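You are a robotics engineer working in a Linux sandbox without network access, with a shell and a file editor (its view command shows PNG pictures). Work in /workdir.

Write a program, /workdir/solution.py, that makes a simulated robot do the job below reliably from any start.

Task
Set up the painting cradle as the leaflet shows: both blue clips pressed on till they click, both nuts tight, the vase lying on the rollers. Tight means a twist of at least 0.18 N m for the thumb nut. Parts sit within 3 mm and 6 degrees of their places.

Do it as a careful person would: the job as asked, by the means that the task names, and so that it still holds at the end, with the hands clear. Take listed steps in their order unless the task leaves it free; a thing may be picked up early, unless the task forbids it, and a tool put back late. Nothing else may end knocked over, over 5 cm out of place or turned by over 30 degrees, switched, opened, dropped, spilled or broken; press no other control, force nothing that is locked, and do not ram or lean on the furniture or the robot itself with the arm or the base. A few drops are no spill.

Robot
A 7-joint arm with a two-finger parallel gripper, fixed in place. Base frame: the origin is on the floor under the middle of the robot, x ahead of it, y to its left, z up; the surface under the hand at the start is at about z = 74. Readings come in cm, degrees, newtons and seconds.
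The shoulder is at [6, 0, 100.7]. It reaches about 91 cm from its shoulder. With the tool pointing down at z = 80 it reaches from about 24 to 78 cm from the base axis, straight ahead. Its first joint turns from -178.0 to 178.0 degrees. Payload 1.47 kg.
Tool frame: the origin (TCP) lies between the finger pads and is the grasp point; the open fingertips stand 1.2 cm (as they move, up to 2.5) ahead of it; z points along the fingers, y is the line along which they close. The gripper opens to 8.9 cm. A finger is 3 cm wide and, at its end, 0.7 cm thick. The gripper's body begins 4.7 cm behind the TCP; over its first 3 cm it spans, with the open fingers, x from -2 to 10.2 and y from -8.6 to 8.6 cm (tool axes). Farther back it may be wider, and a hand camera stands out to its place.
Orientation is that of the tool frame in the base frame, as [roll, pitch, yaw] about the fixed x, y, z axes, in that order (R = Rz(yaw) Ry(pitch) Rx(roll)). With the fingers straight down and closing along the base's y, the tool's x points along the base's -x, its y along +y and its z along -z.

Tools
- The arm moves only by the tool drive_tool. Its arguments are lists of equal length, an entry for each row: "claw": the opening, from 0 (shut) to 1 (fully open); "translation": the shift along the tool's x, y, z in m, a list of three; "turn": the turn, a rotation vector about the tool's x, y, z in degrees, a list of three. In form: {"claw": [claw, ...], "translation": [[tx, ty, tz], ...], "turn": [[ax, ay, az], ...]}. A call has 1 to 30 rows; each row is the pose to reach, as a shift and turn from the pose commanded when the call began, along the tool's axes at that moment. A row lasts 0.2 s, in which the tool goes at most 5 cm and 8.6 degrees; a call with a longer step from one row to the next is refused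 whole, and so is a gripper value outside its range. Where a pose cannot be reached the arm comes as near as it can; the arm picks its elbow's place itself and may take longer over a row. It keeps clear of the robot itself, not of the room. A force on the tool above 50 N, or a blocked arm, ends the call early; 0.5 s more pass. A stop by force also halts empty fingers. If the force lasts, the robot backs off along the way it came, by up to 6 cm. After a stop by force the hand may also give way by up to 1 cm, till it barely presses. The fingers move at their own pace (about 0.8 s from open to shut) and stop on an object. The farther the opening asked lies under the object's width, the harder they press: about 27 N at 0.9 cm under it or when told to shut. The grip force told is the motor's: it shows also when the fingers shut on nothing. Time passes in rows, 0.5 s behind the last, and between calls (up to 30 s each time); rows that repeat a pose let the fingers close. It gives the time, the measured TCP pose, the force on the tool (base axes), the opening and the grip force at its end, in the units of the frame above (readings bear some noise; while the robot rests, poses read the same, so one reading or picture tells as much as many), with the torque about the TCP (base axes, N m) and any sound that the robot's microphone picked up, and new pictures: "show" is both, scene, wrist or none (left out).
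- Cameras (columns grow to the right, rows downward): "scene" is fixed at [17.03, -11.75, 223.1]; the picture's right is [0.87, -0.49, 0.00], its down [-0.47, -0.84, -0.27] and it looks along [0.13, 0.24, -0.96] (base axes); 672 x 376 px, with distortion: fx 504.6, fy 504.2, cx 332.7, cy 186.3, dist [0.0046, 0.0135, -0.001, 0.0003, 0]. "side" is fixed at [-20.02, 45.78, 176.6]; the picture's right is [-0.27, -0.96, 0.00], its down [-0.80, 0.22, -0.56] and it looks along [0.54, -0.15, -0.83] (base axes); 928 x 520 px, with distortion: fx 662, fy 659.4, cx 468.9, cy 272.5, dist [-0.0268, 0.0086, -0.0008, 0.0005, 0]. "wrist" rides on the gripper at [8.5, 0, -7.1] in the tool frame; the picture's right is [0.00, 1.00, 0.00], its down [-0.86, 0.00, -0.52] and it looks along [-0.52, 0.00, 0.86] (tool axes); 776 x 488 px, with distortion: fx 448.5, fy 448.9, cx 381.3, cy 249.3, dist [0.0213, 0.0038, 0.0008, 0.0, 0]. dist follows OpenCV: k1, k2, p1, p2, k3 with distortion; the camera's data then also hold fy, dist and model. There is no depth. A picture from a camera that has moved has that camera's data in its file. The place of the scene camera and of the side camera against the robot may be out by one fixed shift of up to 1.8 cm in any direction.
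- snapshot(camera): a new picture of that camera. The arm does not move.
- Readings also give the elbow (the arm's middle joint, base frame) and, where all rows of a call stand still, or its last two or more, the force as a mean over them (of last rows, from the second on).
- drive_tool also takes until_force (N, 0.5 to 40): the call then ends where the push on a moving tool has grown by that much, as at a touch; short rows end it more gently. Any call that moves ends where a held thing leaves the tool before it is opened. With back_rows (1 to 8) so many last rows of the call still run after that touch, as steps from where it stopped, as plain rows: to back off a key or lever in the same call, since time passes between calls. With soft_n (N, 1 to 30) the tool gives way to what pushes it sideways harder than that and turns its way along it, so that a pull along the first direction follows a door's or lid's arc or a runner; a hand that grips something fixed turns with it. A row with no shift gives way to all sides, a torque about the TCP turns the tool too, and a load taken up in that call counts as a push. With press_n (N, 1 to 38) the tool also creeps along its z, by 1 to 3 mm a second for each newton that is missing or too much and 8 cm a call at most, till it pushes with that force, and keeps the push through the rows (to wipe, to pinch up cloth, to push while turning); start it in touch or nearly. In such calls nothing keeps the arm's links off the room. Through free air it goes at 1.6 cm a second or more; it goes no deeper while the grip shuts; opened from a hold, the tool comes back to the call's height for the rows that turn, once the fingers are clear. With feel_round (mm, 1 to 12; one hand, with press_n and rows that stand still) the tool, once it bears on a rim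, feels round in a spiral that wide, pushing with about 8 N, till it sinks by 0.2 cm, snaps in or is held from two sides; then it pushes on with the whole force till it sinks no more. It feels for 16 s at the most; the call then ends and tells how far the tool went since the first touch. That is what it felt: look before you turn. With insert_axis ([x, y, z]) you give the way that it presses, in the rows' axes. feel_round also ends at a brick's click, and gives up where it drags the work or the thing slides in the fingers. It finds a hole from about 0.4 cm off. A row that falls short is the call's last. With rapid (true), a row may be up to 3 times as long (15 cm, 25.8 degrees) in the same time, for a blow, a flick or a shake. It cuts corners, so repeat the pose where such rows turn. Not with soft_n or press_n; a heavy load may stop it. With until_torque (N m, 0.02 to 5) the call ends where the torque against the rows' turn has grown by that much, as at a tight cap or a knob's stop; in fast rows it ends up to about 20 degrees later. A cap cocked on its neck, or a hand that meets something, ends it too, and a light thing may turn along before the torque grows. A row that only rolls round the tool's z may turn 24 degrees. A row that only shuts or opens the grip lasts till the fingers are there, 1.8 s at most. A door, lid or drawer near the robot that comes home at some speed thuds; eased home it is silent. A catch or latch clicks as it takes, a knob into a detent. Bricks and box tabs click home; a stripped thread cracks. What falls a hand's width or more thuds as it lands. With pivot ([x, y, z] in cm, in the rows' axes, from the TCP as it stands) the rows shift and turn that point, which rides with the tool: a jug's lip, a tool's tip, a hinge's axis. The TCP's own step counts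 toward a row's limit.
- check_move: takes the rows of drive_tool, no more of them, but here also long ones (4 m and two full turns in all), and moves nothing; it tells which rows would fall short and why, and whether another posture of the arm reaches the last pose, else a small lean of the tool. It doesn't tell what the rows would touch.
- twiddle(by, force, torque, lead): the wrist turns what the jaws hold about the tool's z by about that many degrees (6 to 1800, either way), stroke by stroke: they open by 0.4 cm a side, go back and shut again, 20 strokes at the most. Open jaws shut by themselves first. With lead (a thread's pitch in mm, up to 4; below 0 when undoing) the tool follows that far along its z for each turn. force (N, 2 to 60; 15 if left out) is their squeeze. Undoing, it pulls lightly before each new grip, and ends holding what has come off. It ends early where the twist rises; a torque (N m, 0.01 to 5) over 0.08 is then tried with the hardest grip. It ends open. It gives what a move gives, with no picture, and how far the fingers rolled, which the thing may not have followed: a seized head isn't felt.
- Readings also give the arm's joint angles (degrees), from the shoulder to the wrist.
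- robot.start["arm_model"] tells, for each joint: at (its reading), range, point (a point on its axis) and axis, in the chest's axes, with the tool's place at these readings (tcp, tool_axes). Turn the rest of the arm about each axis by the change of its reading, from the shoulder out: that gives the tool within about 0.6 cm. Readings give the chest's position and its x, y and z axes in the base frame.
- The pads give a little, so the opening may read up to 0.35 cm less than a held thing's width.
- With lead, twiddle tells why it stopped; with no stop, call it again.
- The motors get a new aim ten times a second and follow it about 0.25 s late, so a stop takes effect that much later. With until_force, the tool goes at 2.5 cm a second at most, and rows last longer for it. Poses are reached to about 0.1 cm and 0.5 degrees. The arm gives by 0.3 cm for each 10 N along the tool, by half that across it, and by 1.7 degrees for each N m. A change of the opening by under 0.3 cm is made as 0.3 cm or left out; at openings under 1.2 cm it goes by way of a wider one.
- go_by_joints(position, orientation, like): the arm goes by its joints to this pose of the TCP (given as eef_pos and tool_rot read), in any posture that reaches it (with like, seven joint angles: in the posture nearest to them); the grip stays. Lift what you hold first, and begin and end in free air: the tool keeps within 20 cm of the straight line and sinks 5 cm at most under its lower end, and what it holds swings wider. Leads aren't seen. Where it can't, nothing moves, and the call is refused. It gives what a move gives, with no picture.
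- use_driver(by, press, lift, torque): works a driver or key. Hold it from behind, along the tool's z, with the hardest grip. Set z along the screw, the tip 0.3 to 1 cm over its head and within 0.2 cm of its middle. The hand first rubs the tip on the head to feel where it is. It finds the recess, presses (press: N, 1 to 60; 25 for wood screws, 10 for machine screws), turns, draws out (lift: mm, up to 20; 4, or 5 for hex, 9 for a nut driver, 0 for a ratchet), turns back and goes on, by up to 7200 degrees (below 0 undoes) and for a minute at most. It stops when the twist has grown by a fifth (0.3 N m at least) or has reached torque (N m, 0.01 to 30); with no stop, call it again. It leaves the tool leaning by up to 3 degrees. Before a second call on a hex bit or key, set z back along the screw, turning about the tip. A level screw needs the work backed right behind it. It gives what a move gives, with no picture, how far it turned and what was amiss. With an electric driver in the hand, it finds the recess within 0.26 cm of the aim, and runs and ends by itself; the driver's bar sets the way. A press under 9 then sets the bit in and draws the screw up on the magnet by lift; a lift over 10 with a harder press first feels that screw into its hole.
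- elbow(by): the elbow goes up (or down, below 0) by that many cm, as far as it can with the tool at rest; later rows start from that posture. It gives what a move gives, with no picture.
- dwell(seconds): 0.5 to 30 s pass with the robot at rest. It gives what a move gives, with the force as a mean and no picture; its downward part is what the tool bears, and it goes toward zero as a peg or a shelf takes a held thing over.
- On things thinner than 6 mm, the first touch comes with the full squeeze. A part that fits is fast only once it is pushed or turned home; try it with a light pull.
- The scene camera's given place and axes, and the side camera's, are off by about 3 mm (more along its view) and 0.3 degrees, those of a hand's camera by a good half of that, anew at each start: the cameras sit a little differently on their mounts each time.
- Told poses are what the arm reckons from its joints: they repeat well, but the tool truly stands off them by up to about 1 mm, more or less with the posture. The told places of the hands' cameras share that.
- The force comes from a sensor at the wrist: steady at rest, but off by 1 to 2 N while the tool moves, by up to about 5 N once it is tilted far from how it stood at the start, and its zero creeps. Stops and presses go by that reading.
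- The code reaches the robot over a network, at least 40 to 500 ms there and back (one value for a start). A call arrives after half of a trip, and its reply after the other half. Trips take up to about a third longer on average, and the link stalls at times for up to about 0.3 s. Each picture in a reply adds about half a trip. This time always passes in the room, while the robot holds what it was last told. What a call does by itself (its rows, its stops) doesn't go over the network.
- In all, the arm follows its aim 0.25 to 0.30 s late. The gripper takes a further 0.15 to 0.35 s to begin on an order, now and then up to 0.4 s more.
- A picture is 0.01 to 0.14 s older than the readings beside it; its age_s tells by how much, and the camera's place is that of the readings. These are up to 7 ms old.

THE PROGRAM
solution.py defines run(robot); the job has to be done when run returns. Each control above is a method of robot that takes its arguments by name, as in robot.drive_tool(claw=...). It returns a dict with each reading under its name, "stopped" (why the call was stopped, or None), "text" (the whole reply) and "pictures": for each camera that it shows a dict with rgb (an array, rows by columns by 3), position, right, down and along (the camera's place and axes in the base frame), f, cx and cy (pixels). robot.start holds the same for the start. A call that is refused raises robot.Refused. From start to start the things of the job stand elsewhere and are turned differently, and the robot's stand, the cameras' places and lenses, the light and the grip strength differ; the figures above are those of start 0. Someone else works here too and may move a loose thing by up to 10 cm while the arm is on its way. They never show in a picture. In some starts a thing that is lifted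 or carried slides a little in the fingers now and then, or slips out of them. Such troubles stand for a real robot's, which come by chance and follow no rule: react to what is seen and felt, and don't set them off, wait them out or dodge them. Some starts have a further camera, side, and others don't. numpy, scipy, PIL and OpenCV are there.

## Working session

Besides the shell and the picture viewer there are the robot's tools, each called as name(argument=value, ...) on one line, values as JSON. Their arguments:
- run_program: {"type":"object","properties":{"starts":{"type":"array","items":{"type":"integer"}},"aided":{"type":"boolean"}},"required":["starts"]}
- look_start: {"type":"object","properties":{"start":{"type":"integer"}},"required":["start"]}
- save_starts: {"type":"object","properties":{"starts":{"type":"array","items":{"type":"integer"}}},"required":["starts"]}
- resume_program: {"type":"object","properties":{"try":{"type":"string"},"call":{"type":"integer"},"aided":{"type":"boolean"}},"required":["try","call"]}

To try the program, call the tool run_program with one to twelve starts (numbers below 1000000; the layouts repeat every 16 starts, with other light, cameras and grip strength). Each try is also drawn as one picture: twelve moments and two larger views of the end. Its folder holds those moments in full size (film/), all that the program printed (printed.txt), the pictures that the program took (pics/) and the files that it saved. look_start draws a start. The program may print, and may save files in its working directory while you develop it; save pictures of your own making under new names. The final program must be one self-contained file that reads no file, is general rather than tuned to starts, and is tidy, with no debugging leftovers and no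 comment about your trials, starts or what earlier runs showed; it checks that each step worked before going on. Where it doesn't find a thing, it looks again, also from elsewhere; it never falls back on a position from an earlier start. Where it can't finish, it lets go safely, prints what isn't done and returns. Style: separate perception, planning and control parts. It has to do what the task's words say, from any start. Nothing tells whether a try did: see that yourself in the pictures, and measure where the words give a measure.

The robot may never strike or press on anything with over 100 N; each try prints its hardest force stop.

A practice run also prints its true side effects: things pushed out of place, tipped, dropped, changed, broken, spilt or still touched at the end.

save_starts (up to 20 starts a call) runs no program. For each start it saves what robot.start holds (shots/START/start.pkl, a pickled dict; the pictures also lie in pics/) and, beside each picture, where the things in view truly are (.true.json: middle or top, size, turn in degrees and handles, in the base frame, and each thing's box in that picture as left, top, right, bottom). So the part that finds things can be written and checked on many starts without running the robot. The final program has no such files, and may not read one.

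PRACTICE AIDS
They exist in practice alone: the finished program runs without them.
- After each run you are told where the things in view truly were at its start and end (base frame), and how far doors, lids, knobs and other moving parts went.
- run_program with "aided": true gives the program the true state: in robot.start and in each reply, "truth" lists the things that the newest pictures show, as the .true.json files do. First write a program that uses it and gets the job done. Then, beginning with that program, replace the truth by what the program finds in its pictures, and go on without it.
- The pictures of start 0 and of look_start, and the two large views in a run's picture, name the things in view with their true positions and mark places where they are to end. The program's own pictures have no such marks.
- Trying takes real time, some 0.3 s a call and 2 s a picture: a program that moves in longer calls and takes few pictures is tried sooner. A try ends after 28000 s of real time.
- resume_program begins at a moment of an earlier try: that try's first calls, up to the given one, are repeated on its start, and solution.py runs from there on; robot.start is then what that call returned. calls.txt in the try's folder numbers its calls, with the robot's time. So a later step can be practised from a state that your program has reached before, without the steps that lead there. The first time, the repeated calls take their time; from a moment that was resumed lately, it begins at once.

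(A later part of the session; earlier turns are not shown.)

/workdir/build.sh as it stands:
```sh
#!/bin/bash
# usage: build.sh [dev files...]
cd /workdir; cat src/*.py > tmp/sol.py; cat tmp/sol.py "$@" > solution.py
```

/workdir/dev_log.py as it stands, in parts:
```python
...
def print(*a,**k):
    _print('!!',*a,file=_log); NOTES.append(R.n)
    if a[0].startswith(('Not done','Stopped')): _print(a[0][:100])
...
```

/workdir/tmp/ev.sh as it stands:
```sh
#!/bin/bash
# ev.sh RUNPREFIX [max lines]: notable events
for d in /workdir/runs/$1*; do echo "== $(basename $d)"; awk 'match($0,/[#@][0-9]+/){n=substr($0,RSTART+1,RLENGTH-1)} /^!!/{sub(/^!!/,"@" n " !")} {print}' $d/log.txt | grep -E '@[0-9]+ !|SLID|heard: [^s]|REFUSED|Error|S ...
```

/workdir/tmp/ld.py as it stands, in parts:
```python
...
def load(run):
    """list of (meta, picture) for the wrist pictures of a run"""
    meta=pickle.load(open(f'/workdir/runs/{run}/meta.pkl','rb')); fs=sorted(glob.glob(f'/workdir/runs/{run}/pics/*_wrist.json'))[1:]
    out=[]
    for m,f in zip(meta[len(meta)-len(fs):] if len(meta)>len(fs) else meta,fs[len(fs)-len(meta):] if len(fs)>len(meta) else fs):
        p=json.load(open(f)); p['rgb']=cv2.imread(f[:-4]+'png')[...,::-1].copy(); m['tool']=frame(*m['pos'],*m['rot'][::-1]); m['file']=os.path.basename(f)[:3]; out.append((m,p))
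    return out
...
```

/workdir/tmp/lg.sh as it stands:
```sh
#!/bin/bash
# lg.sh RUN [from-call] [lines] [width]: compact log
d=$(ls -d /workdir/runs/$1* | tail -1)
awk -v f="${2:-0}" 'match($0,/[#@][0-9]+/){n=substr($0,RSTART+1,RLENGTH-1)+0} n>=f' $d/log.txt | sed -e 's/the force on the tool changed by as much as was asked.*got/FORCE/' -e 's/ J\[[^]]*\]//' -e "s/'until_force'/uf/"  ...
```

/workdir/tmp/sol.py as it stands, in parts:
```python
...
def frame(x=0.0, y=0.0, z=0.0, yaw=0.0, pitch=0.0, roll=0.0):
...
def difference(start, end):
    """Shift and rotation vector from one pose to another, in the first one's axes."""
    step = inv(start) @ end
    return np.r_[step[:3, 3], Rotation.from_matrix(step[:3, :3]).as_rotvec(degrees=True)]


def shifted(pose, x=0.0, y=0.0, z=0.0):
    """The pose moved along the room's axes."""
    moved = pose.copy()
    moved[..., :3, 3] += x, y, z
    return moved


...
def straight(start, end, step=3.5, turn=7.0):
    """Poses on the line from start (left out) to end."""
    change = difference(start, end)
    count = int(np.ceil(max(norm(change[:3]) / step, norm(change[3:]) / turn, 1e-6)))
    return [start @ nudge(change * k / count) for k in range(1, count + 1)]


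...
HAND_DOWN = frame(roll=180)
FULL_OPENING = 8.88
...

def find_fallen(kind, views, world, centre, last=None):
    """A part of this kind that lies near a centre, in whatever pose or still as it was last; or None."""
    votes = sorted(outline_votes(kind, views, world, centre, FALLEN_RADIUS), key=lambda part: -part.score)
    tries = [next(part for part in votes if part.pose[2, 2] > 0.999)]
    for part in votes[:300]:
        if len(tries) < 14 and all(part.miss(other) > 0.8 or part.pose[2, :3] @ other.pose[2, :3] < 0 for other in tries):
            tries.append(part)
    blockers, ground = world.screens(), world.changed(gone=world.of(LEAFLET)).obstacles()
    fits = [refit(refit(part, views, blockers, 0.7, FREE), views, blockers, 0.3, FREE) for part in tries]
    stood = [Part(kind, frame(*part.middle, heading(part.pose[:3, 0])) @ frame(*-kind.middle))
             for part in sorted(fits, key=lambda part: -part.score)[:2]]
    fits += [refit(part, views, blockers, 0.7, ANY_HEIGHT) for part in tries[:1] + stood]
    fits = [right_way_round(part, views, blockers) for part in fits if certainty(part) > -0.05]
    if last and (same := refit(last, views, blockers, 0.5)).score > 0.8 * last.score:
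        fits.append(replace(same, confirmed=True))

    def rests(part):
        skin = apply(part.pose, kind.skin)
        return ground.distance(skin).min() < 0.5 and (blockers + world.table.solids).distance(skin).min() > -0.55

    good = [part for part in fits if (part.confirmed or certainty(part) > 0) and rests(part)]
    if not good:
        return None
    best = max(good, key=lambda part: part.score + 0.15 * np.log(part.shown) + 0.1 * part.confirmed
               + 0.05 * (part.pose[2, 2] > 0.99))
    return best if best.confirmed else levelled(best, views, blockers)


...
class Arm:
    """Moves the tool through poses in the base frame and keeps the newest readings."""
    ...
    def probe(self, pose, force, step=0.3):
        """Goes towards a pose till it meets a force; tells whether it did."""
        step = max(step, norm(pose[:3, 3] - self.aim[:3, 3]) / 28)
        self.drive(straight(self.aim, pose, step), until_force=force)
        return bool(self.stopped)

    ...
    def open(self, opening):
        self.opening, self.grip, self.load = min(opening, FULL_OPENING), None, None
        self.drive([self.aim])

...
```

run_program(starts=[0,13,1], aided=true)

```text
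start 0: the program ran to its end; ended at 165 s after 68 calls; force stops 0; side effects: none; picture: runs/022_start0/film.png
truly, at the start (base frame, cm): cradle base middle [42.4, 31.1, 79.0], turned -45.0 degrees; drip pan middle [60.0, 10.8, 74.9], turned 131.0 degrees; slotted cheek middle [29.7, 65.9, 78.0], turned -44.0 degrees; rubber roller middle [19.2, 49.1, 76.2], turned -48.0 degrees; rest pillar middle [66.1, -5.8, 76.9], turned -177.0 degrees; slotted cheek middle [34.0, 61.7, 78.0], turned -44.0 degrees; rubber roller middle [23.3, 52.8, 76.2], turned -48.0 degrees; rest pillar middle [39.4, 12.1, 76.9], turned 1.0 degrees; hand rest middle [29.1, 25.0, 74.6], turned -55.0 degrees; brush cup middle [60.4, -3.4, 76.4], turned -157.0 degrees; half painted vase middle [74.7, 21.6, 80.0], turned 177.0 degrees; keeper clip middle [21.4, 75.4, 74.9], turned -9.0 degrees; thumb nut middle [43.3, 8.7, 74.9], turned 105.0 degrees; keeper clip middle [15.7, 40.6, 74.9], turned -167.0 degrees; thumb nut middle [48.7, 6.1, 74.9], turned -146.0 degrees
truly, at the end (base frame, cm): cradle base middle [42.4, 31.1, 79.0], turned -45.0 degrees; drip pan middle [60.0, 10.8, 74.9], turned 131.0 degrees; slotted cheek middle [29.7, 65.9, 78.0], turned -44.0 degrees; rubber roller middle [19.2, 49.1, 76.2], turned -48.0 degrees; rest pillar middle [66.1, -5.8, 76.9], turned -177.0 degrees; slotted cheek middle [34.0, 61.7, 78.0], turned -44.0 degrees; rubber roller middle [23.3, 52.8, 76.2], turned -48.0 degrees; rest pillar middle [39.4, 12.1, 76.9], turned 1.0 degrees; hand rest middle [29.1, 25.0, 74.6], turned -55.0 degrees; brush cup middle [69.0, -15.7, 75.8], turned 76.0 degrees; half painted vase middle [74.7, 21.6, 80.0], turned 177.0 degrees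; keeper clip middle [21.4, 75.4, 74.9], turned -9.0 degrees; thumb nut middle [43.3, 8.7, 74.9], turned 105.0 degrees; keeper clip middle [15.7, 40.6, 74.9], turned -167.0 degrees; thumb nut middle [54.9, -0.9, 75.3], turned -92.0 degrees
ValueError: list.remove(x): x not in list
notes []

start 13: the program ran to its end; ended at 197 s after 85 calls; force stops 0; side effects: none; picture: runs/022_start13/film.png
truly, at the start (base frame, cm): cradle base middle [52.0, 2.0, 79.0], turned -90.0 degrees; drip pan middle [53.2, -42.5, 74.9], turned 167.0 degrees; slotted cheek middle [69.3, 31.0, 78.0], turned -82.0 degrees; rubber roller middle [37.1, 39.6, 75.4], turned -112.0 degrees; rest pillar middle [37.8, -23.5, 76.9], turned -128.0 degrees; slotted cheek middle [70.2, 25.1, 78.0], turned -82.0 degrees; rubber roller middle [55.4, 33.1, 76.2], turned -93.0 degrees; rest pillar middle [55.3, -33.4, 76.9], turned -55.0 degrees; hand rest middle [34.6, 8.8, 74.6], turned -95.0 degrees; brush cup middle [36.2, -33.7, 76.4], turned -16.0 degrees; half painted vase middle [44.3, -19.9, 80.0], turned 3.0 degrees; keeper clip middle [74.2, 43.1, 74.9], turned -74.0 degrees; thumb nut middle [61.1, -35.7, 74.9], turned -175.0 degrees; keeper clip middle [43.7, 21.6, 74.9], turned -90.0 degrees; thumb nut middle [51.6, -27.5, 74.9], turned -21.0 degrees; leaflet middle [74.5, -4.2, 87.3], turned -89.0 degrees
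truly, at the end (base frame, cm): cradle base middle [52.0, 2.0, 79.0], turned -90.0 degrees; drip pan middle [53.2, -42.5, 74.9], turned 167.0 degrees; slotted cheek middle [69.3, 31.0, 78.0], turned -82.0 degrees; rubber roller middle [37.1, 39.6, 75.4], turned -112.0 degrees; rest pillar middle [37.8, -23.5, 76.9], turned -128.0 degrees; slotted cheek middle [70.2, 25.1, 78.0], turned -82.0 degrees; rubber roller middle [55.4, 33.1, 76.2], turned -93.0 degrees; rest pillar middle [55.3, -33.4, 76.9], turned -55.0 degrees; hand rest middle [34.6, 8.8, 74.6], turned -95.0 degrees; brush cup middle [38.9, -44.5, 75.8], turned 36.0 degrees; half painted vase middle [56.8, -24.3, 76.5], turned 64.0 degrees; keeper clip middle [74.2, 43.1, 74.9], turned -74.0 degrees; thumb nut middle [61.1, -35.7, 74.9], turned -175.0 degrees; keeper clip middle [43.7, 21.6, 74.9], turned -90.0 degrees; thumb nut middle [40.8, -34.6, 75.3], turned -46.0 degrees; leaflet middle [74.5, -4.2, 87.3], turned -89.0 degrees
ValueError: list.remove(x): x not in list
notes []

start 1: the program ran to its end; ended at 5984 s after 2275 calls; force stops 0; side effects: cr nut0 on the floor; picture: runs/022_start1/film.png
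truly, at the start (base frame, cm): cradle base middle [42.4, 31.1, 79.0], turned -45.0 degrees; drip pan middle [66.2, 18.4, 74.9], turned -33.0 degrees; slotted cheek middle [25.1, 67.7, 78.0], turned -41.0 degrees; rubber roller middle [21.3, 47.5, 76.2], turned -45.0 degrees; rest pillar middle [79.6, 19.0, 76.9], turned -146.0 degrees; slotted cheek middle [29.6, 63.7, 78.0], turned -41.0 degrees; rubber roller middle [16.0, 42.3, 75.4], turned 127.0 degrees; rest pillar middle [62.0, 13.0, 76.9], turned -24.0 degrees; hand rest middle [23.9, 24.3, 74.6], turned 137.0 degrees; brush cup middle [71.2, 3.6, 76.4], turned -16.0 degrees; half painted vase middle [71.4, -8.8, 80.0], turned 127.0 degrees; keeper clip middle [16.5, 77.9, 74.9], turned 18.0 degrees; thumb nut middle [42.2, 11.1, 74.9], turned -176.0 degrees; keeper clip middle [2.7, 50.8, 74.9], turned -104.0 degrees; thumb nut middle [78.7, 5.3, 74.9], turned 80.0 degrees; roller holder middle [23.3, 49.5, 74.7], turned -45.0 degrees
truly, at the end (base frame, cm): cradle base middle [42.4, 31.1, 79.0], turned -45.0 degrees; drip pan middle [44.1, 32.7, 75.9], turned -45.0 degrees; slotted cheek middle [38.7, 38.0, 78.2], turned -45.0 degrees; rubber roller middle [42.4, 31.1, 79.6], turned 135.0 degrees; rest pillar middle [45.8, 19.0, 78.9], turned -135.0 degrees; slotted cheek middle [49.3, 27.4, 78.2], turned 135.0 degrees; rubber roller middle [45.6, 34.2, 79.6], turned -45.0 degrees; rest pillar middle [30.3, 34.5, 78.9], turned 86.0 degrees; hand rest middle [38.1, 26.8, 82.4], turned -45.0 degrees; brush cup middle [48.7, -1.1, 75.8], turned -80.0 degrees; half painted vase middle [71.4, -8.8, 80.0], turned 127.0 degrees; keeper clip middle [49.3, 27.4, 80.7], turned -45.0 degrees; thumb nut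 middle [49.9, -46.1, 1.3], turned 0.0 degrees; keeper clip middle [38.7, 38.0, 80.7], turned 135.0 degrees; thumb nut middle [30.3, 34.5, 83.9], turned -170.0 degrees; roller holder middle [23.4, 49.6, 74.7], turned -45.0 degrees
Stopped: the thumb nut could not be fitted
Not done: thumb nut, brush cup, vase
notes [327, 389, 394, 394, 394, 404, 416, 475, 480, 480, 480, 490, 497, 558, 563, 563, 563, 569, 581, 642, 647, 647, 647, 657, 685, 694, 716, 775, 780, 780, 780, 790, 797, 857, 866, 871, 871, 871, 911, 917, 920, 923, 923, 926, 926, 940, 954, 980, 987, 987, 987, 999, 1006, 1009, 1044, 1066, 1124, 1130, 1140, 1140, 1140, 1152, 1211, 1220, 1225, 1268, 1274, 1277, 1280, 1280, 1283, 1283, 1297, 1311, 1325, 1351, 1363, 1369, 1369, 1369, 1377, 1380, 1403, 1425, 1459, 1465, 1475, 1480, 1480, 1480, 1510, 1515, 1528, 1556, 1578, 1590, 1649, 1658, 1663, 1663, 1663, 1692, 1713, 1720, 1779, 1784, 1784, 1784, 1790, 1822, 1843, 1854, 1915, 1920, 1920, 1920, 1926, 1941, 2001, 2007, 2007, 2007, 2017, 2029, 2089, 2094, 2094, 2094, 2104, 2132, 2153, 2164, 2224, 2231, 2231, 2231, 2243, 2250, 2253, 2256, 2259, 2262, 2265, 2268, 2271, 2274, 2274, 2275]
```

```bash
cd /workdir; tmp/ev.sh 022_start1 30 120; grep -n "MESS" runs/022_start1/log.txt; grep -E "NEWPLACE" runs/022_start1/log.txt | head -20
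```

```text
== 022_start1
@56 ! MESS no plan cheek|@59 ! MESS the arm did not get there (out of reach)|heard: thud | stopped in row 17: the held thing left the tool|@70 ! MESS the part has left the fingers|@72 ! MESS no plan pillar|@86 ! MESSED|@96 6s FOUND cup [48.83 -1.05 75.78] mytilt90 s0.86 err[ 0.13 0.05 -0.02] 0.0 tilt90|@108 17s FOUND cheek [ 9.55 60.79 78.51] mytilt90 s0.66 err[ 0.05 -0.01 0.01] 14.9 tilt90|@120 5s FOUND pillar [62.07 13.05 76.95] mytilt0 s0.92 err[0.07 0.05 0.05] 0.0 tilt0|@132 8s FOUND roller [60.42 1.69 75.44] mytilt6 s0.94 err[ 0.02 -0.01 0.04] 0.3 tilt9|@158 INHAND cheek off[-0.25 -0.02 1.36] tilt0 SLID|@161 insert SHORT [-0.16 -0.16 1.07] False|heard: thud | stopped in row 6: the held thing left the tool|@327 ! nut: the part has left the fingers|heard: thud|@340 5s None|@351 5s None|@362 5s None|@388 ! a view is left out: no place to look from|@391 4s None|@393 ! a view is left out: no place to look from|@397 2s None|@403 ! a view is left out: no place to look from|@406 4s None|@416 ! nut: the fingers did not close on the part|@427 5s None|@438 5s None|@449 5s None|@474 ! a view is left out: no place to look from|@477 3s None
== 022_start13
@66 ! MESS no plan nut|@74 ! MESS the clip does not show where it was|ValueError: list.remove(x): x not in list
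55:!! MESS no plan slotted cheek
61:!! MESS the arm did not get there (out of reach)
77:!! MESS the part has left the fingers
80:!! MESS no plan rest pillar
98:!! MESSED
    @62 NEWPLACE slotted cheek [9.5, 60.8, 78.5] yaw177.0 tilt90
    @75 NEWPLACE brush cup [48.7, -1.1, 75.8] yaw-80.0 tilt90
    @88 NEWPLACE rubber roller [60.4, 1.7, 75.4] yaw-179.0 tilt9
    @332 NEWPLACE thumb nut [49.9, -46.1, 1.3] yaw0.0 tilt90
    @1443 NEWPLACE thumb nut [67.3, 8.4, 74.9] yaw85.0 tilt0
```

```bash
cd /workdir; tmp/lg.sh 022_start1 318 24 210; echo; tmp/lg.sh 022_start1 56 22 200 | grep -E "^(  #(57|58|59|60|68|69|70)|>|!)"; python - <<'E'
import pickle
m=pickle.load(open('/workdir/runs/022_start1/meta.pkl','rb')); w=[x for x in m if x['world']][5]['world']; print(w[0].round(2),w[1])
E
```

```text
  #57 d2  t123 p[55.21,-23.36,81.18] r[179.7,-50.1,-131.7] F[0.1,-0.4,-0.8] w5.0 g0.0 
  #58 d20 {uf: 8} t128 p[52.2,-26.85,77.37] r[179.7,-50.1,-131.7] F[0.0,-0.1,-0.6] w5.0 g0.1 
  #60 d1  t129 p[52.21,-26.83,77.36] r[179.7,-50.1,-131.6] F[0.0,-0.2,-0.6] w2.56 g24.1 
> set_down @62 thumb nut cost2.9 lean50/40 open5.1/3.9
!! MESS no plan thumb nut
> take @66 keeper clip cost3.7 lean35/55 open8.9/8.9
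  #68 d25  t158 p[43.76,25.52,82.36] r[179.9,35.1,89.2] F[0.0,0.1,-1.3] w8.88 g0.1 
  #70 d2  t159 p[43.78,25.03,81.56] r[179.8,35.0,88.7] F[-0.2,-0.1,-1.2] w8.88 g0.0 
[[ 0.71  0.71  0.   47.5 ]
 [-0.71  0.71 -0.   36.5 ]
 [-0.    0.    1.   74.  ]
 [ 0.    0.    0.    1.  ]] [60.10407639 29.69848442]
```

View /workdir/runs/022_start1/film.png

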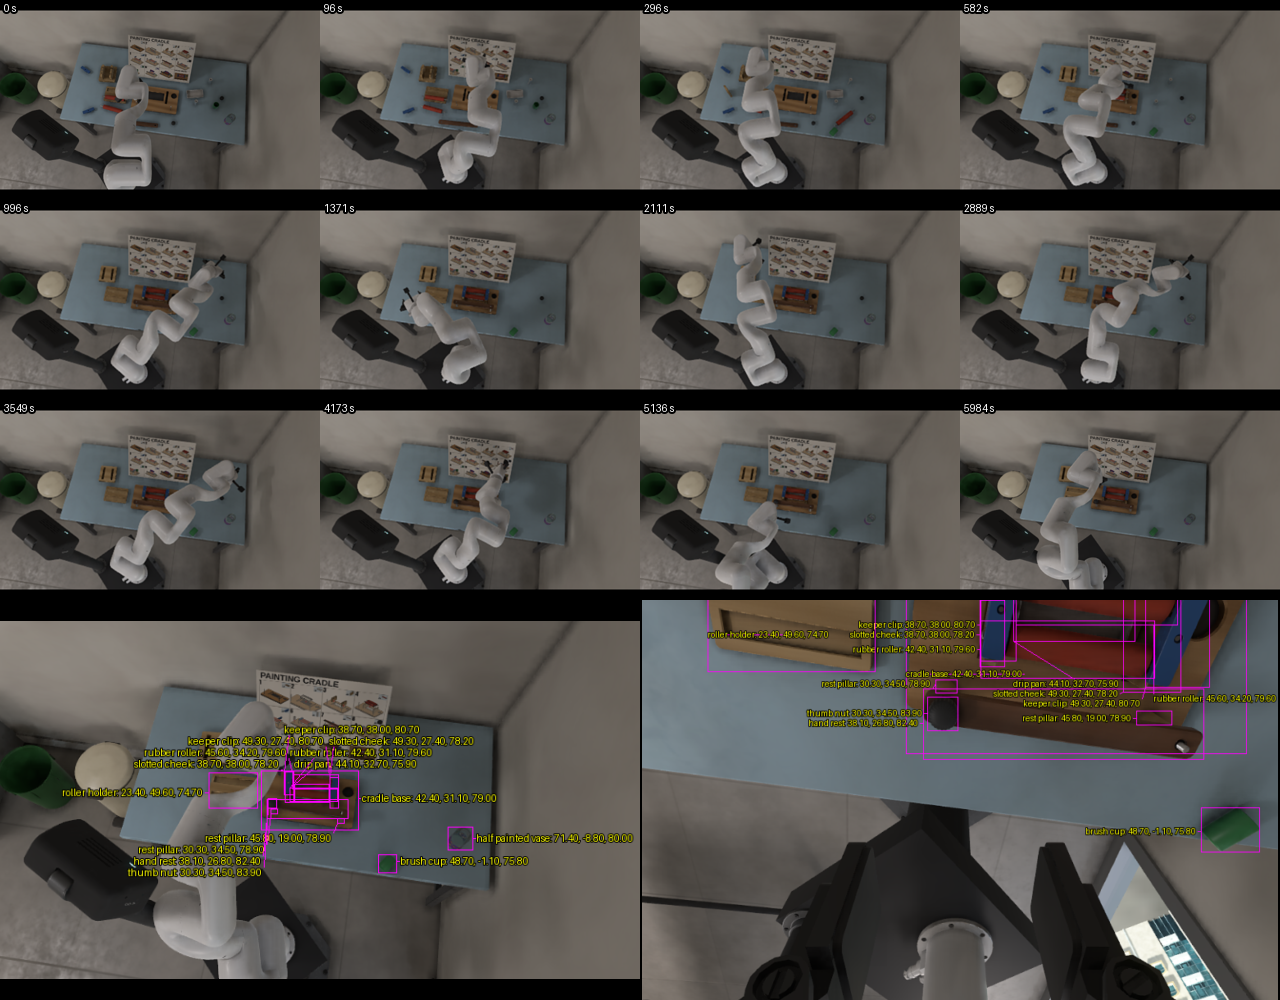

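```bash
cd /workdir; sed -i 's|^d=.*|d=/workdir/runs/$1; [ -d $d ] \|\| d=$(ls -d /workdir/runs/$1* \| tail -1)|' tmp/lg.sh; tmp/lg.sh 022_start1 318 22 210; echo; tmp/lg.sh 022_start1 56 26 200 | grep -E "^(  #(57|58|59|60|68|69|70)|>|!)"
```

```text
    @318 check hand rest s0.86 n268 d[ 0.14 -0.01  0.    0.    0.   -0.2 ] err[ 0.13 -0.03  0.06] -0.2 tilt0
> take @318 thumb nut cost1.4 lean0/0 open5.1/3.9
  #319 d19  t796 p[42.23,11.1,83.7] r[-179.8,0.0,14.7] F[0.5,-0.3,-0.5] w5.12 g0.1 
    @320 sight thumb nut s0.90 n55 d[ 0.06 -0.07 -0.    0.    0.    0.  ] err[ 0.1  -0.    0.06] 0.0 tilt0
  #321 d2  t797 p[42.3,11.11,82.68] r[179.8,-0.2,14.8] F[0.6,-0.4,-0.4] w5.12 g0.1 
  #322 d20 {uf: 8} t802 p[42.31,11.09,76.79] r[179.8,-0.3,14.7] F[0.4,-0.2,0.0] w5.12 g0.2 
    @323 sight thumb nut s0.77 n83 d[-0.01  0.   -0.   -0.    0.    0.  ] err[ 0.09 -0.    0.06] 0.0 tilt0
  #324 d1  t803 p[42.26,11.1,76.78] r[-179.9,-0.1,15.1] F[0.7,-0.4,-0.3] w2.56 g21.0 
    @325 take thumb nut s0.79 n50 d[-0.05 -0.02 -0.   -0.    0.   -0.  ] err[ 0.05 -0.01  0.06] 0.0 tilt0
  #326 d6 {uf: 15} t806 p[42.24,11.11,79.69] r[-179.9,-0.1,15.1] F[0.5,-0.2,-0.5] w2.56 g20.8 
> put @326 thumb nut cost1.4 lean0/0 open5.1/3.9
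  #327 d23  t808 p[37.41,14.74,79.76] r[179.9,-0.2,41.5] F[0.4,-0.3,-0.3] w1.6 g0.1 heard: thud | stopped in row 6: the held thing left the tool; the commanded pose is now the measured one
! put @327 Slipped: the part has left the fingers
!! thumb nut: the part has left the fingers
  #328 d1  t809 p[37.43,14.71,79.76] r[179.9,-0.2,41.4] F[0.4,-0.1,-0.2] w3.92 g0.0 heard: thud
  #329 d3  t810 p[37.38,14.72,84.79] r[179.9,-0.2,41.4] F[0.2,0.0,-0.3] w3.92 g0.0 
> search @329 thumb nut thumb nut
> look_for @329 thumb nut [37.4 14.7 77.9] thumb nut
  #330 d15  t814 p[37.64,10.98,91.25] r[-178.3,1.2,-27.0] F[0.6,0.3,-0.1] w8.88 g0.0 
  #331 d14  t817 p[37.41,7.57,91.99] r[179.9,3.8,-89.9] F[0.4,0.1,-0.2] w8.88 g0.2 
    @332 NEWPLACE thumb nut [49.9, -46.1, 1.3] yaw0.0 tilt90
  #333 d19  t822 p[44.3,12.65,91.94] r[179.8,3.8,-17.1] F[0.5,0.1,-0.3] w8.88 g0.1 

!! MESS no plan slotted cheek
> take @56 keeper clip cost2.9 lean55/35 open8.9/8.9
  #57 d14  t135 p[2.07,45.79,89.45] r[-179.7,-55.9,77.7] F[0.8,0.3,-0.3] w8.88 g0.0 out of reach,approached as far as the arm can: row 9 (row 9: the arm would meet the robot's body; short by 1.1 cm an
  #58 d3  t137 p[1.99,45.52,87.43] r[-179.7,-55.5,77.2] F[1.0,0.4,-0.2] w8.88 g0.1 out of reach,approached as far as the arm can: row 1 (row 1: the arm would meet the robot's body; short by 1.0 cm and
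  #59 d2  t138 p[2.4,46.26,89.5] r[-179.1,-56.1,77.5] F[0.7,0.3,-0.5] w8.88 g0.1 
! take @59 Trouble: the arm did not get there (out of reach)
!! MESS the arm did not get there (out of reach)
> take @59 brush cup cost1.8 lean35/55 open6.2/5.0
  #60 d23  t144 p[45.45,40.8,90.14] r[162.5,-17.5,92.7] F[0.4,0.5,0.1] w6.2 g0.0 
  #68 d6 {uf: 15} t159 p[71.11,4.52,82.55] r[180.0,34.9,99.0] F[0.1,0.1,-0.1] w3.56 g20.4 
> set_down @68 brush cup cost1.8 lean35/55 open6.2/5.0
  #69 d19  t163 p[62.56,3.47,93.56] r[146.5,-13.3,49.4] F[0.5,-0.2,0.0] w3.56 g19.9 
  #70 d18  t167 p[55.83,2.76,81.63] r[179.5,-55.2,3.2] F[0.5,0.3,-0.2] w2.68 g0.0 heard: thud | stopped in row 17: the held thing left the tool; the commanded pose is now the measured one
! set_down @70 Slipped: the part has left the fingers
!! MESS the part has left the fingers
```

```bash
cd /workdir; sed -n 322,330p runs/022_start1/calls.txt; cat > dev_x.py <<'E'


SQ=0.25
def run(robot):
    robot.start.setdefault('pictures',{})
    r=robot.dwell(seconds=0.5); robot.start.update({k:v for k,v in r.items() if k!='pictures'})
    arm=Arm(robot); arm.opening=5.1
    arm.open(2.54-SQ); print(arm.width, robot.dwell(seconds=0.5)['gripper_force'])
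    arm.probe(shifted(arm.aim,z=3),15,.5)
    end=shifted(arm.aim@frame(yaw=-70),-12,9,0); end=frame(*end[:3,3],0)@frame(yaw=15+70)@HAND_DOWN
    rows=straight(arm.aim,end,1.1,5)
    rows=np.array([difference(arm.aim,p) for p in rows])
    r=robot.drive_tool(claw=[arm.opening/FULL_OPENING]*len(rows),translation=(rows[:,:3]/100).tolist(),turn=rows[:,3:].tolist())
    print(r['eef_pos'],r['gripper_width'],r['gripper_force'],r['stopped'],[l for l in r['text'].splitlines() if 'heard' in l])
    robot.dwell(seconds=3)
E
./build.sh dev_x.py
```

```text
322 801.7 s drive_tool
323 801.9 s snapshot
324 803.4 s drive_tool
325 803.6 s snapshot
326 805.6 s drive_tool
327 807.5 s drive_tool
328 809.0 s drive_tool
329 810.2 s drive_tool
330 813.9 s drive_tool
```

resume_program(try="022_start1", call=322, aided=true)

```text
start 1: the program ran to its end; ended at 813 s after 6 calls; force stops 0; side effects: none; picture: runs/023_start1/film.png
truly, at the start (base frame, cm): cradle base middle [42.4, 31.1, 79.0], turned -45.0 degrees; drip pan middle [66.2, 18.4, 74.9], turned -33.0 degrees; slotted cheek middle [25.1, 67.7, 78.0], turned -41.0 degrees; rubber roller middle [21.3, 47.5, 76.2], turned -45.0 degrees; rest pillar middle [79.6, 19.0, 76.9], turned -146.0 degrees; slotted cheek middle [29.6, 63.7, 78.0], turned -41.0 degrees; rubber roller middle [16.0, 42.3, 75.4], turned 127.0 degrees; rest pillar middle [62.0, 13.0, 76.9], turned -24.0 degrees; hand rest middle [23.9, 24.3, 74.6], turned 137.0 degrees; brush cup middle [71.2, 3.6, 76.4], turned -16.0 degrees; half painted vase middle [71.4, -8.8, 80.0], turned 127.0 degrees; keeper clip middle [16.5, 77.9, 74.9], turned 18.0 degrees; thumb nut middle [42.2, 11.1, 74.9], turned -176.0 degrees; keeper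 clip middle [2.7, 50.8, 74.9], turned -104.0 degrees; thumb nut middle [78.7, 5.3, 74.9], turned 80.0 degrees; roller holder middle [23.3, 49.5, 74.7], turned -45.0 degrees
truly, at the end (base frame, cm): cradle base middle [42.4, 31.1, 79.0], turned -45.0 degrees; drip pan middle [44.1, 32.7, 75.9], turned -45.0 degrees; slotted cheek middle [38.7, 38.0, 78.2], turned -45.0 degrees; rubber roller middle [42.4, 31.1, 79.6], turned 135.0 degrees; rest pillar middle [45.8, 19.0, 78.9], turned -135.0 degrees; slotted cheek middle [49.3, 27.4, 78.2], turned 135.0 degrees; rubber roller middle [45.6, 34.2, 79.6], turned -45.0 degrees; rest pillar middle [30.3, 34.5, 78.9], turned 86.0 degrees; hand rest middle [38.1, 26.8, 82.4], turned -45.0 degrees; brush cup middle [48.7, -1.1, 75.8], turned -80.0 degrees; half painted vase middle [71.4, -8.8, 80.0], turned 127.0 degrees; keeper clip middle [49.3, 27.4, 80.7], turned -45.0 degrees; thumb nut middle [40.5, 18.2, 74.9], turned 155.0 degrees; keeper clip middle [38.7, 38.0, 80.7], turned 135.0 degrees; thumb nut middle [78.7, 5.3, 74.9], turned 80.0 degrees; roller holder middle [23.4, 49.6, 74.7], turned -45.0 degrees
2.56 19.1
[38.27, 14.05, 79.76] 2.2 0.2 stopped in row 6: the held thing left the tool; the commanded pose is now the measured one []
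```

```bash
cd /workdir; sed -i 's/^SQ=0.25/SQ=0.9/' dev_x.py; ./build.sh dev_x.py
```

```text
(no output)
```

resume_program(try="022_start1", call=322, aided=true)

```text
start 1: the program ran to its end; ended at 815 s after 6 calls; force stops 0; side effects: cr nut0 is still touched; picture: runs/024_start1/film.png
truly, at the start (base frame, cm): cradle base middle [42.4, 31.1, 79.0], turned -45.0 degrees; drip pan middle [66.2, 18.4, 74.9], turned -33.0 degrees; slotted cheek middle [25.1, 67.7, 78.0], turned -41.0 degrees; rubber roller middle [21.3, 47.5, 76.2], turned -45.0 degrees; rest pillar middle [79.6, 19.0, 76.9], turned -146.0 degrees; slotted cheek middle [29.6, 63.7, 78.0], turned -41.0 degrees; rubber roller middle [16.0, 42.3, 75.4], turned 127.0 degrees; rest pillar middle [62.0, 13.0, 76.9], turned -24.0 degrees; hand rest middle [23.9, 24.3, 74.6], turned 137.0 degrees; brush cup middle [71.2, 3.6, 76.4], turned -16.0 degrees; half painted vase middle [71.4, -8.8, 80.0], turned 127.0 degrees; keeper clip middle [16.5, 77.9, 74.9], turned 18.0 degrees; thumb nut middle [42.2, 11.1, 74.9], turned -176.0 degrees; keeper clip middle [2.7, 50.8, 74.9], turned -104.0 degrees; thumb nut middle [78.7, 5.3, 74.9], turned 80.0 degrees; roller holder middle [23.3, 49.5, 74.7], turned -45.0 degrees
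truly, at the end (base frame, cm): cradle base middle [42.4, 31.1, 79.0], turned -45.0 degrees; drip pan middle [44.1, 32.7, 75.9], turned -45.0 degrees; slotted cheek middle [38.7, 38.0, 78.2], turned -45.0 degrees; rubber roller middle [42.4, 31.1, 79.6], turned 135.0 degrees; rest pillar middle [45.8, 19.0, 78.9], turned -135.0 degrees; slotted cheek middle [49.3, 27.4, 78.2], turned 135.0 degrees; rubber roller middle [45.6, 34.2, 79.6], turned -45.0 degrees; rest pillar middle [30.3, 34.5, 78.9], turned 86.0 degrees; hand rest middle [38.1, 26.8, 82.4], turned -45.0 degrees; brush cup middle [48.7, -1.1, 75.8], turned -80.0 degrees; half painted vase middle [71.4, -8.8, 80.0], turned 127.0 degrees; keeper clip middle [49.3, 27.4, 80.7], turned -45.0 degrees; thumb nut middle [30.3, 20.0, 77.9], turned -107.0 degrees; keeper clip middle [38.7, 38.0, 80.7], turned 135.0 degrees; thumb nut middle [78.7, 5.3, 74.9], turned 80.0 degrees; roller holder middle [23.4, 49.6, 74.7], turned -45.0 degrees
2.52 21.1
[30.25, 20.09, 79.79] 2.52 21.0 None []
```

```bash
cd /workdir; sed -i 's/rows=straight(arm.aim,end,1.1,5)/rows=straight(arm.aim,end,1.5,7)/' dev_x.py; ./build.sh dev_x.py
```

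```text
(no output)
```

resume_program(try="022_start1", call=322, aided=true)

```text
start 1: the program ran to its end; ended at 814 s after 6 calls; force stops 0; side effects: cr nut0 is still touched; picture: runs/025_start1/film.png
truly, at the start (base frame, cm): cradle base middle [42.4, 31.1, 79.0], turned -45.0 degrees; drip pan middle [66.2, 18.4, 74.9], turned -33.0 degrees; slotted cheek middle [25.1, 67.7, 78.0], turned -41.0 degrees; rubber roller middle [21.3, 47.5, 76.2], turned -45.0 degrees; rest pillar middle [79.6, 19.0, 76.9], turned -146.0 degrees; slotted cheek middle [29.6, 63.7, 78.0], turned -41.0 degrees; rubber roller middle [16.0, 42.3, 75.4], turned 127.0 degrees; rest pillar middle [62.0, 13.0, 76.9], turned -24.0 degrees; hand rest middle [23.9, 24.3, 74.6], turned 137.0 degrees; brush cup middle [71.2, 3.6, 76.4], turned -16.0 degrees; half painted vase middle [71.4, -8.8, 80.0], turned 127.0 degrees; keeper clip middle [16.5, 77.9, 74.9], turned 18.0 degrees; thumb nut middle [42.2, 11.1, 74.9], turned -176.0 degrees; keeper clip middle [2.7, 50.8, 74.9], turned -104.0 degrees; thumb nut middle [78.7, 5.3, 74.9], turned 80.0 degrees; roller holder middle [23.3, 49.5, 74.7], turned -45.0 degrees
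truly, at the end (base frame, cm): cradle base middle [42.4, 31.1, 79.0], turned -45.0 degrees; drip pan middle [44.1, 32.7, 75.9], turned -45.0 degrees; slotted cheek middle [38.7, 38.0, 78.2], turned -45.0 degrees; rubber roller middle [42.4, 31.1, 79.6], turned 135.0 degrees; rest pillar middle [45.8, 19.0, 78.9], turned -135.0 degrees; slotted cheek middle [49.3, 27.4, 78.2], turned 135.0 degrees; rubber roller middle [45.6, 34.2, 79.6], turned -45.0 degrees; rest pillar middle [30.3, 34.5, 78.9], turned 86.0 degrees; hand rest middle [38.1, 26.8, 82.4], turned -45.0 degrees; brush cup middle [48.7, -1.1, 75.8], turned -80.0 degrees; half painted vase middle [71.4, -8.8, 80.0], turned 127.0 degrees; keeper clip middle [49.3, 27.4, 80.7], turned -45.0 degrees; thumb nut middle [30.3, 20.0, 78.0], turned -107.0 degrees; keeper clip middle [38.7, 38.0, 80.7], turned 135.0 degrees; thumb nut middle [78.7, 5.3, 74.9], turned 80.0 degrees; roller holder middle [23.4, 49.6, 74.7], turned -45.0 degrees
2.52 21.1
[30.23, 20.08, 79.82] 2.52 21.0 None []
```

```bash
cd /workdir; grep -E "FOUND thumb|find thumb" runs/022_start1/log.txt | sed -e 's/find_fallen//' -e 's/thumb nut//' -e 's/  */ /g' -e 's/err.*//' | cut -c1-90 | awk 'NR>1' | head -40 | paste -sd'|'; grep -E "^!!" runs/022_start1/log.txt | cut -c1-90| sort | uniq -c | sort -rn | head
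```

```text
 @406 find [([14.2, 27.3, 75.0], 0.72)]| @492 find [([14.2, 27.3, 75.0], 0.75)]| @560 3s FOUND [81.19 43.16 76.98] mytilt108 s0.67 | @575 find [([14.4, 27.1, 75.0], 0.77)]| @659 find [([14.3, 27.3, 75.0], 0.62)]| @708 find [([11.5, 30.1, 75.0], 0.44)]| @792 find [([14.4, 27.1, 75.0], 0.76)]| @874 find [([23.9, 17.7, 75.0], 0.6)]| @1002 find [([14.4, 27.2, 75.0], 0.7)]| @1058 find [([21.1, 20.6, 75.0], 0.37)]| @1143 find [([14.4, 27.1, 75.0], 0.72)]| @1231 find [([14.3, 27.3, 75.0], 0.62)]| @1354 3s FOUND [81.58 42.78 76.87] mytilt0 s0.68 | @1373 find [([37.6, 4.0, 75.0], 0.68)]| @1405 3s FOUND [81.37 42.59 77.41] mytilt5 s0.69 | @1427 find [([82.5, 40.1, 75.0], 0.38)]| @1530 find [([14.2, 27.3, 75.0], 0.65)]| @1580 find [([14.5, 89.5, 75.0], 0.55)]| @1666 find [([14.3, 27.2, 75.0], 0.69)]| @1715 find [([11.5, 30.1, 75.0], 0.45)]| @1796 find [([14.2, 27.4, 75.0], 0.64)]| @1845 find [([11.5, 30.1, 75.0], 0.43)]| @1932 find [([14.1, 27.4, 75.0], 0.72)]| @2020 find [([14.6, 26.9, 75.0], 0.75)]| @2106 find [([14.3, 27.3, 75.0], 0.59)]| @2134 3s FOUND [81.51 42.68 77.69] mytilt51 s0.65 | @2155 find [([11.5, 30.1, 75.0], 0.4)]| @2246 find [([14.2, 27.4, 75.0], 0.73)]
    103 !! a view is left out: no place to look from
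     17 !! a view is left out: the arm did not get there (out of reach)
      9 !! thumb nut: the fingers did not close on the part
      9 !! thumb nut: the arm did not get there (out of reach)
      4 !! thumb nut: the thumb nut does not show where it was
      2 !! thumb nut: the camera does not get to see enough
      1 !! thumb nut: the part has left the fingers
      1 !! thumb nut: the hand does not get at the thumb nut
      1 !! Stopped: the thumb nut could not be fitted
      1 !! Not done: thumb nut, brush cup, vase
```

```bash
cd /workdir; cat runs/021_start[0-3]/log.txt runs/022_start*/log.txt | awk '/^> take/{k=$4" "$5} /uf.: 15|until_force.: 15/{match($0,/ w[0-9.]+ g[0-9.]+/); s=substr($0,RSTART,RLENGTH); split(s,a," "); w=substr(a[1],2); g=substr(a[2],2); n[k]++; if(!(k in lo)||w<lo[k])lo[k]=w; if(w>hi[k])hi[k]=w; G[k]+=g} END{for(k in n) print k,n[k],lo[k],hi[k],G[k]/n[k]}' | sort | grep -v cost; cat runs/021_start[0-3]/log.txt runs/022_start*/log.txt | grep -A12 "take.* vase" | grep "until_force.: 15" | sed 's/.* w/w/' | cut -c1-14; tmp/lg.sh 022_start13 66 14 170 | grep -v "^  #"
```

```text
brush cup 5 3.52 3.6 22.42
drip pan 5 5.4 5.4 20.96
hand rest 4 2.8 2.81 22.25
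keeper clip 11 1.92 1.96 19.2273
rest pillar 10 2.12 2.21 21.58
rubber roller 16 2.75 2.81 21.4062
slotted cheek 11 1.2 1.2 21.3636
thumb nut 15 2.52 2.6 21.98
w4.99 g23.1 J[
w4.84 g24.4 J[
w4.84 g24.3 J[
w5.0 g23.1 J[-
!! MESS no plan thumb nut
> take @66 keeper clip cost3.7 lean35/55 open8.9/8.9
    @69 NEWPLACE thumb nut [40.8, -34.6, 75.3] yaw-46.0 tilt90
    @69 sight keeper clip s0.92 n161 d[-0.01  0.11 -0.   -0.    0.   -0.72] err[-0.08  0.07  0.14] -1.3 tilt0
    @72 sight keeper clip s0.47 n274 d[ 0.1   0.4  -0.    0.   -0.    0.57] err[0.02 0.47 0.14] -0.7 tilt0
! take @74 Trouble: the keeper clip does not show where it was
!! MESS the keeper clip does not show where it was
```

```bash
cd /workdir; cat tmp/ov.py | head -30; cd tmp; export OMP_NUM_THREADS=1 OPENBLAS_NUM_THREADS=1; python ov.py 022_start13 69 72; ls -t *.png | head -2
```

```text
"""ov.py RUN call... : pictures with the truth's edges drawn"""
from ld import *
def loadrun(run):
    D=load(run); c,l,e,mount=pickle.load(open(f'/workdir/runs/{run}/cam.pkl','rb')); L=Light(c,l)
    return {m['n']:(m,mkview(m,p,L,e)) for m,p in D},mount
def true_parts(m): return [part_of(t) for t in m['truth'] or [] if t['name'] in NAMES and (t['tilt']<3)]
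if __name__=='__main__':
    D,mount=loadrun(sys.argv[1]); ims=[]; ns=[int(a) for a in sys.argv[2:] if a.isdigit()]
    size=(776,488) if len(ns)<=4 else (517,325) if len(ns)<=9 else (388,244)
    for n in ns:
        m,v=D[n]; ims.append(crop(v,[] if 'raw' in sys.argv else [(p.kind,p.pose) for p in true_parts(m) if p.kind is not LEAFLET],size,text=str(n),box_=1))
    sheet(ims,cols=1552//size[0])
a.png
b3.png
```

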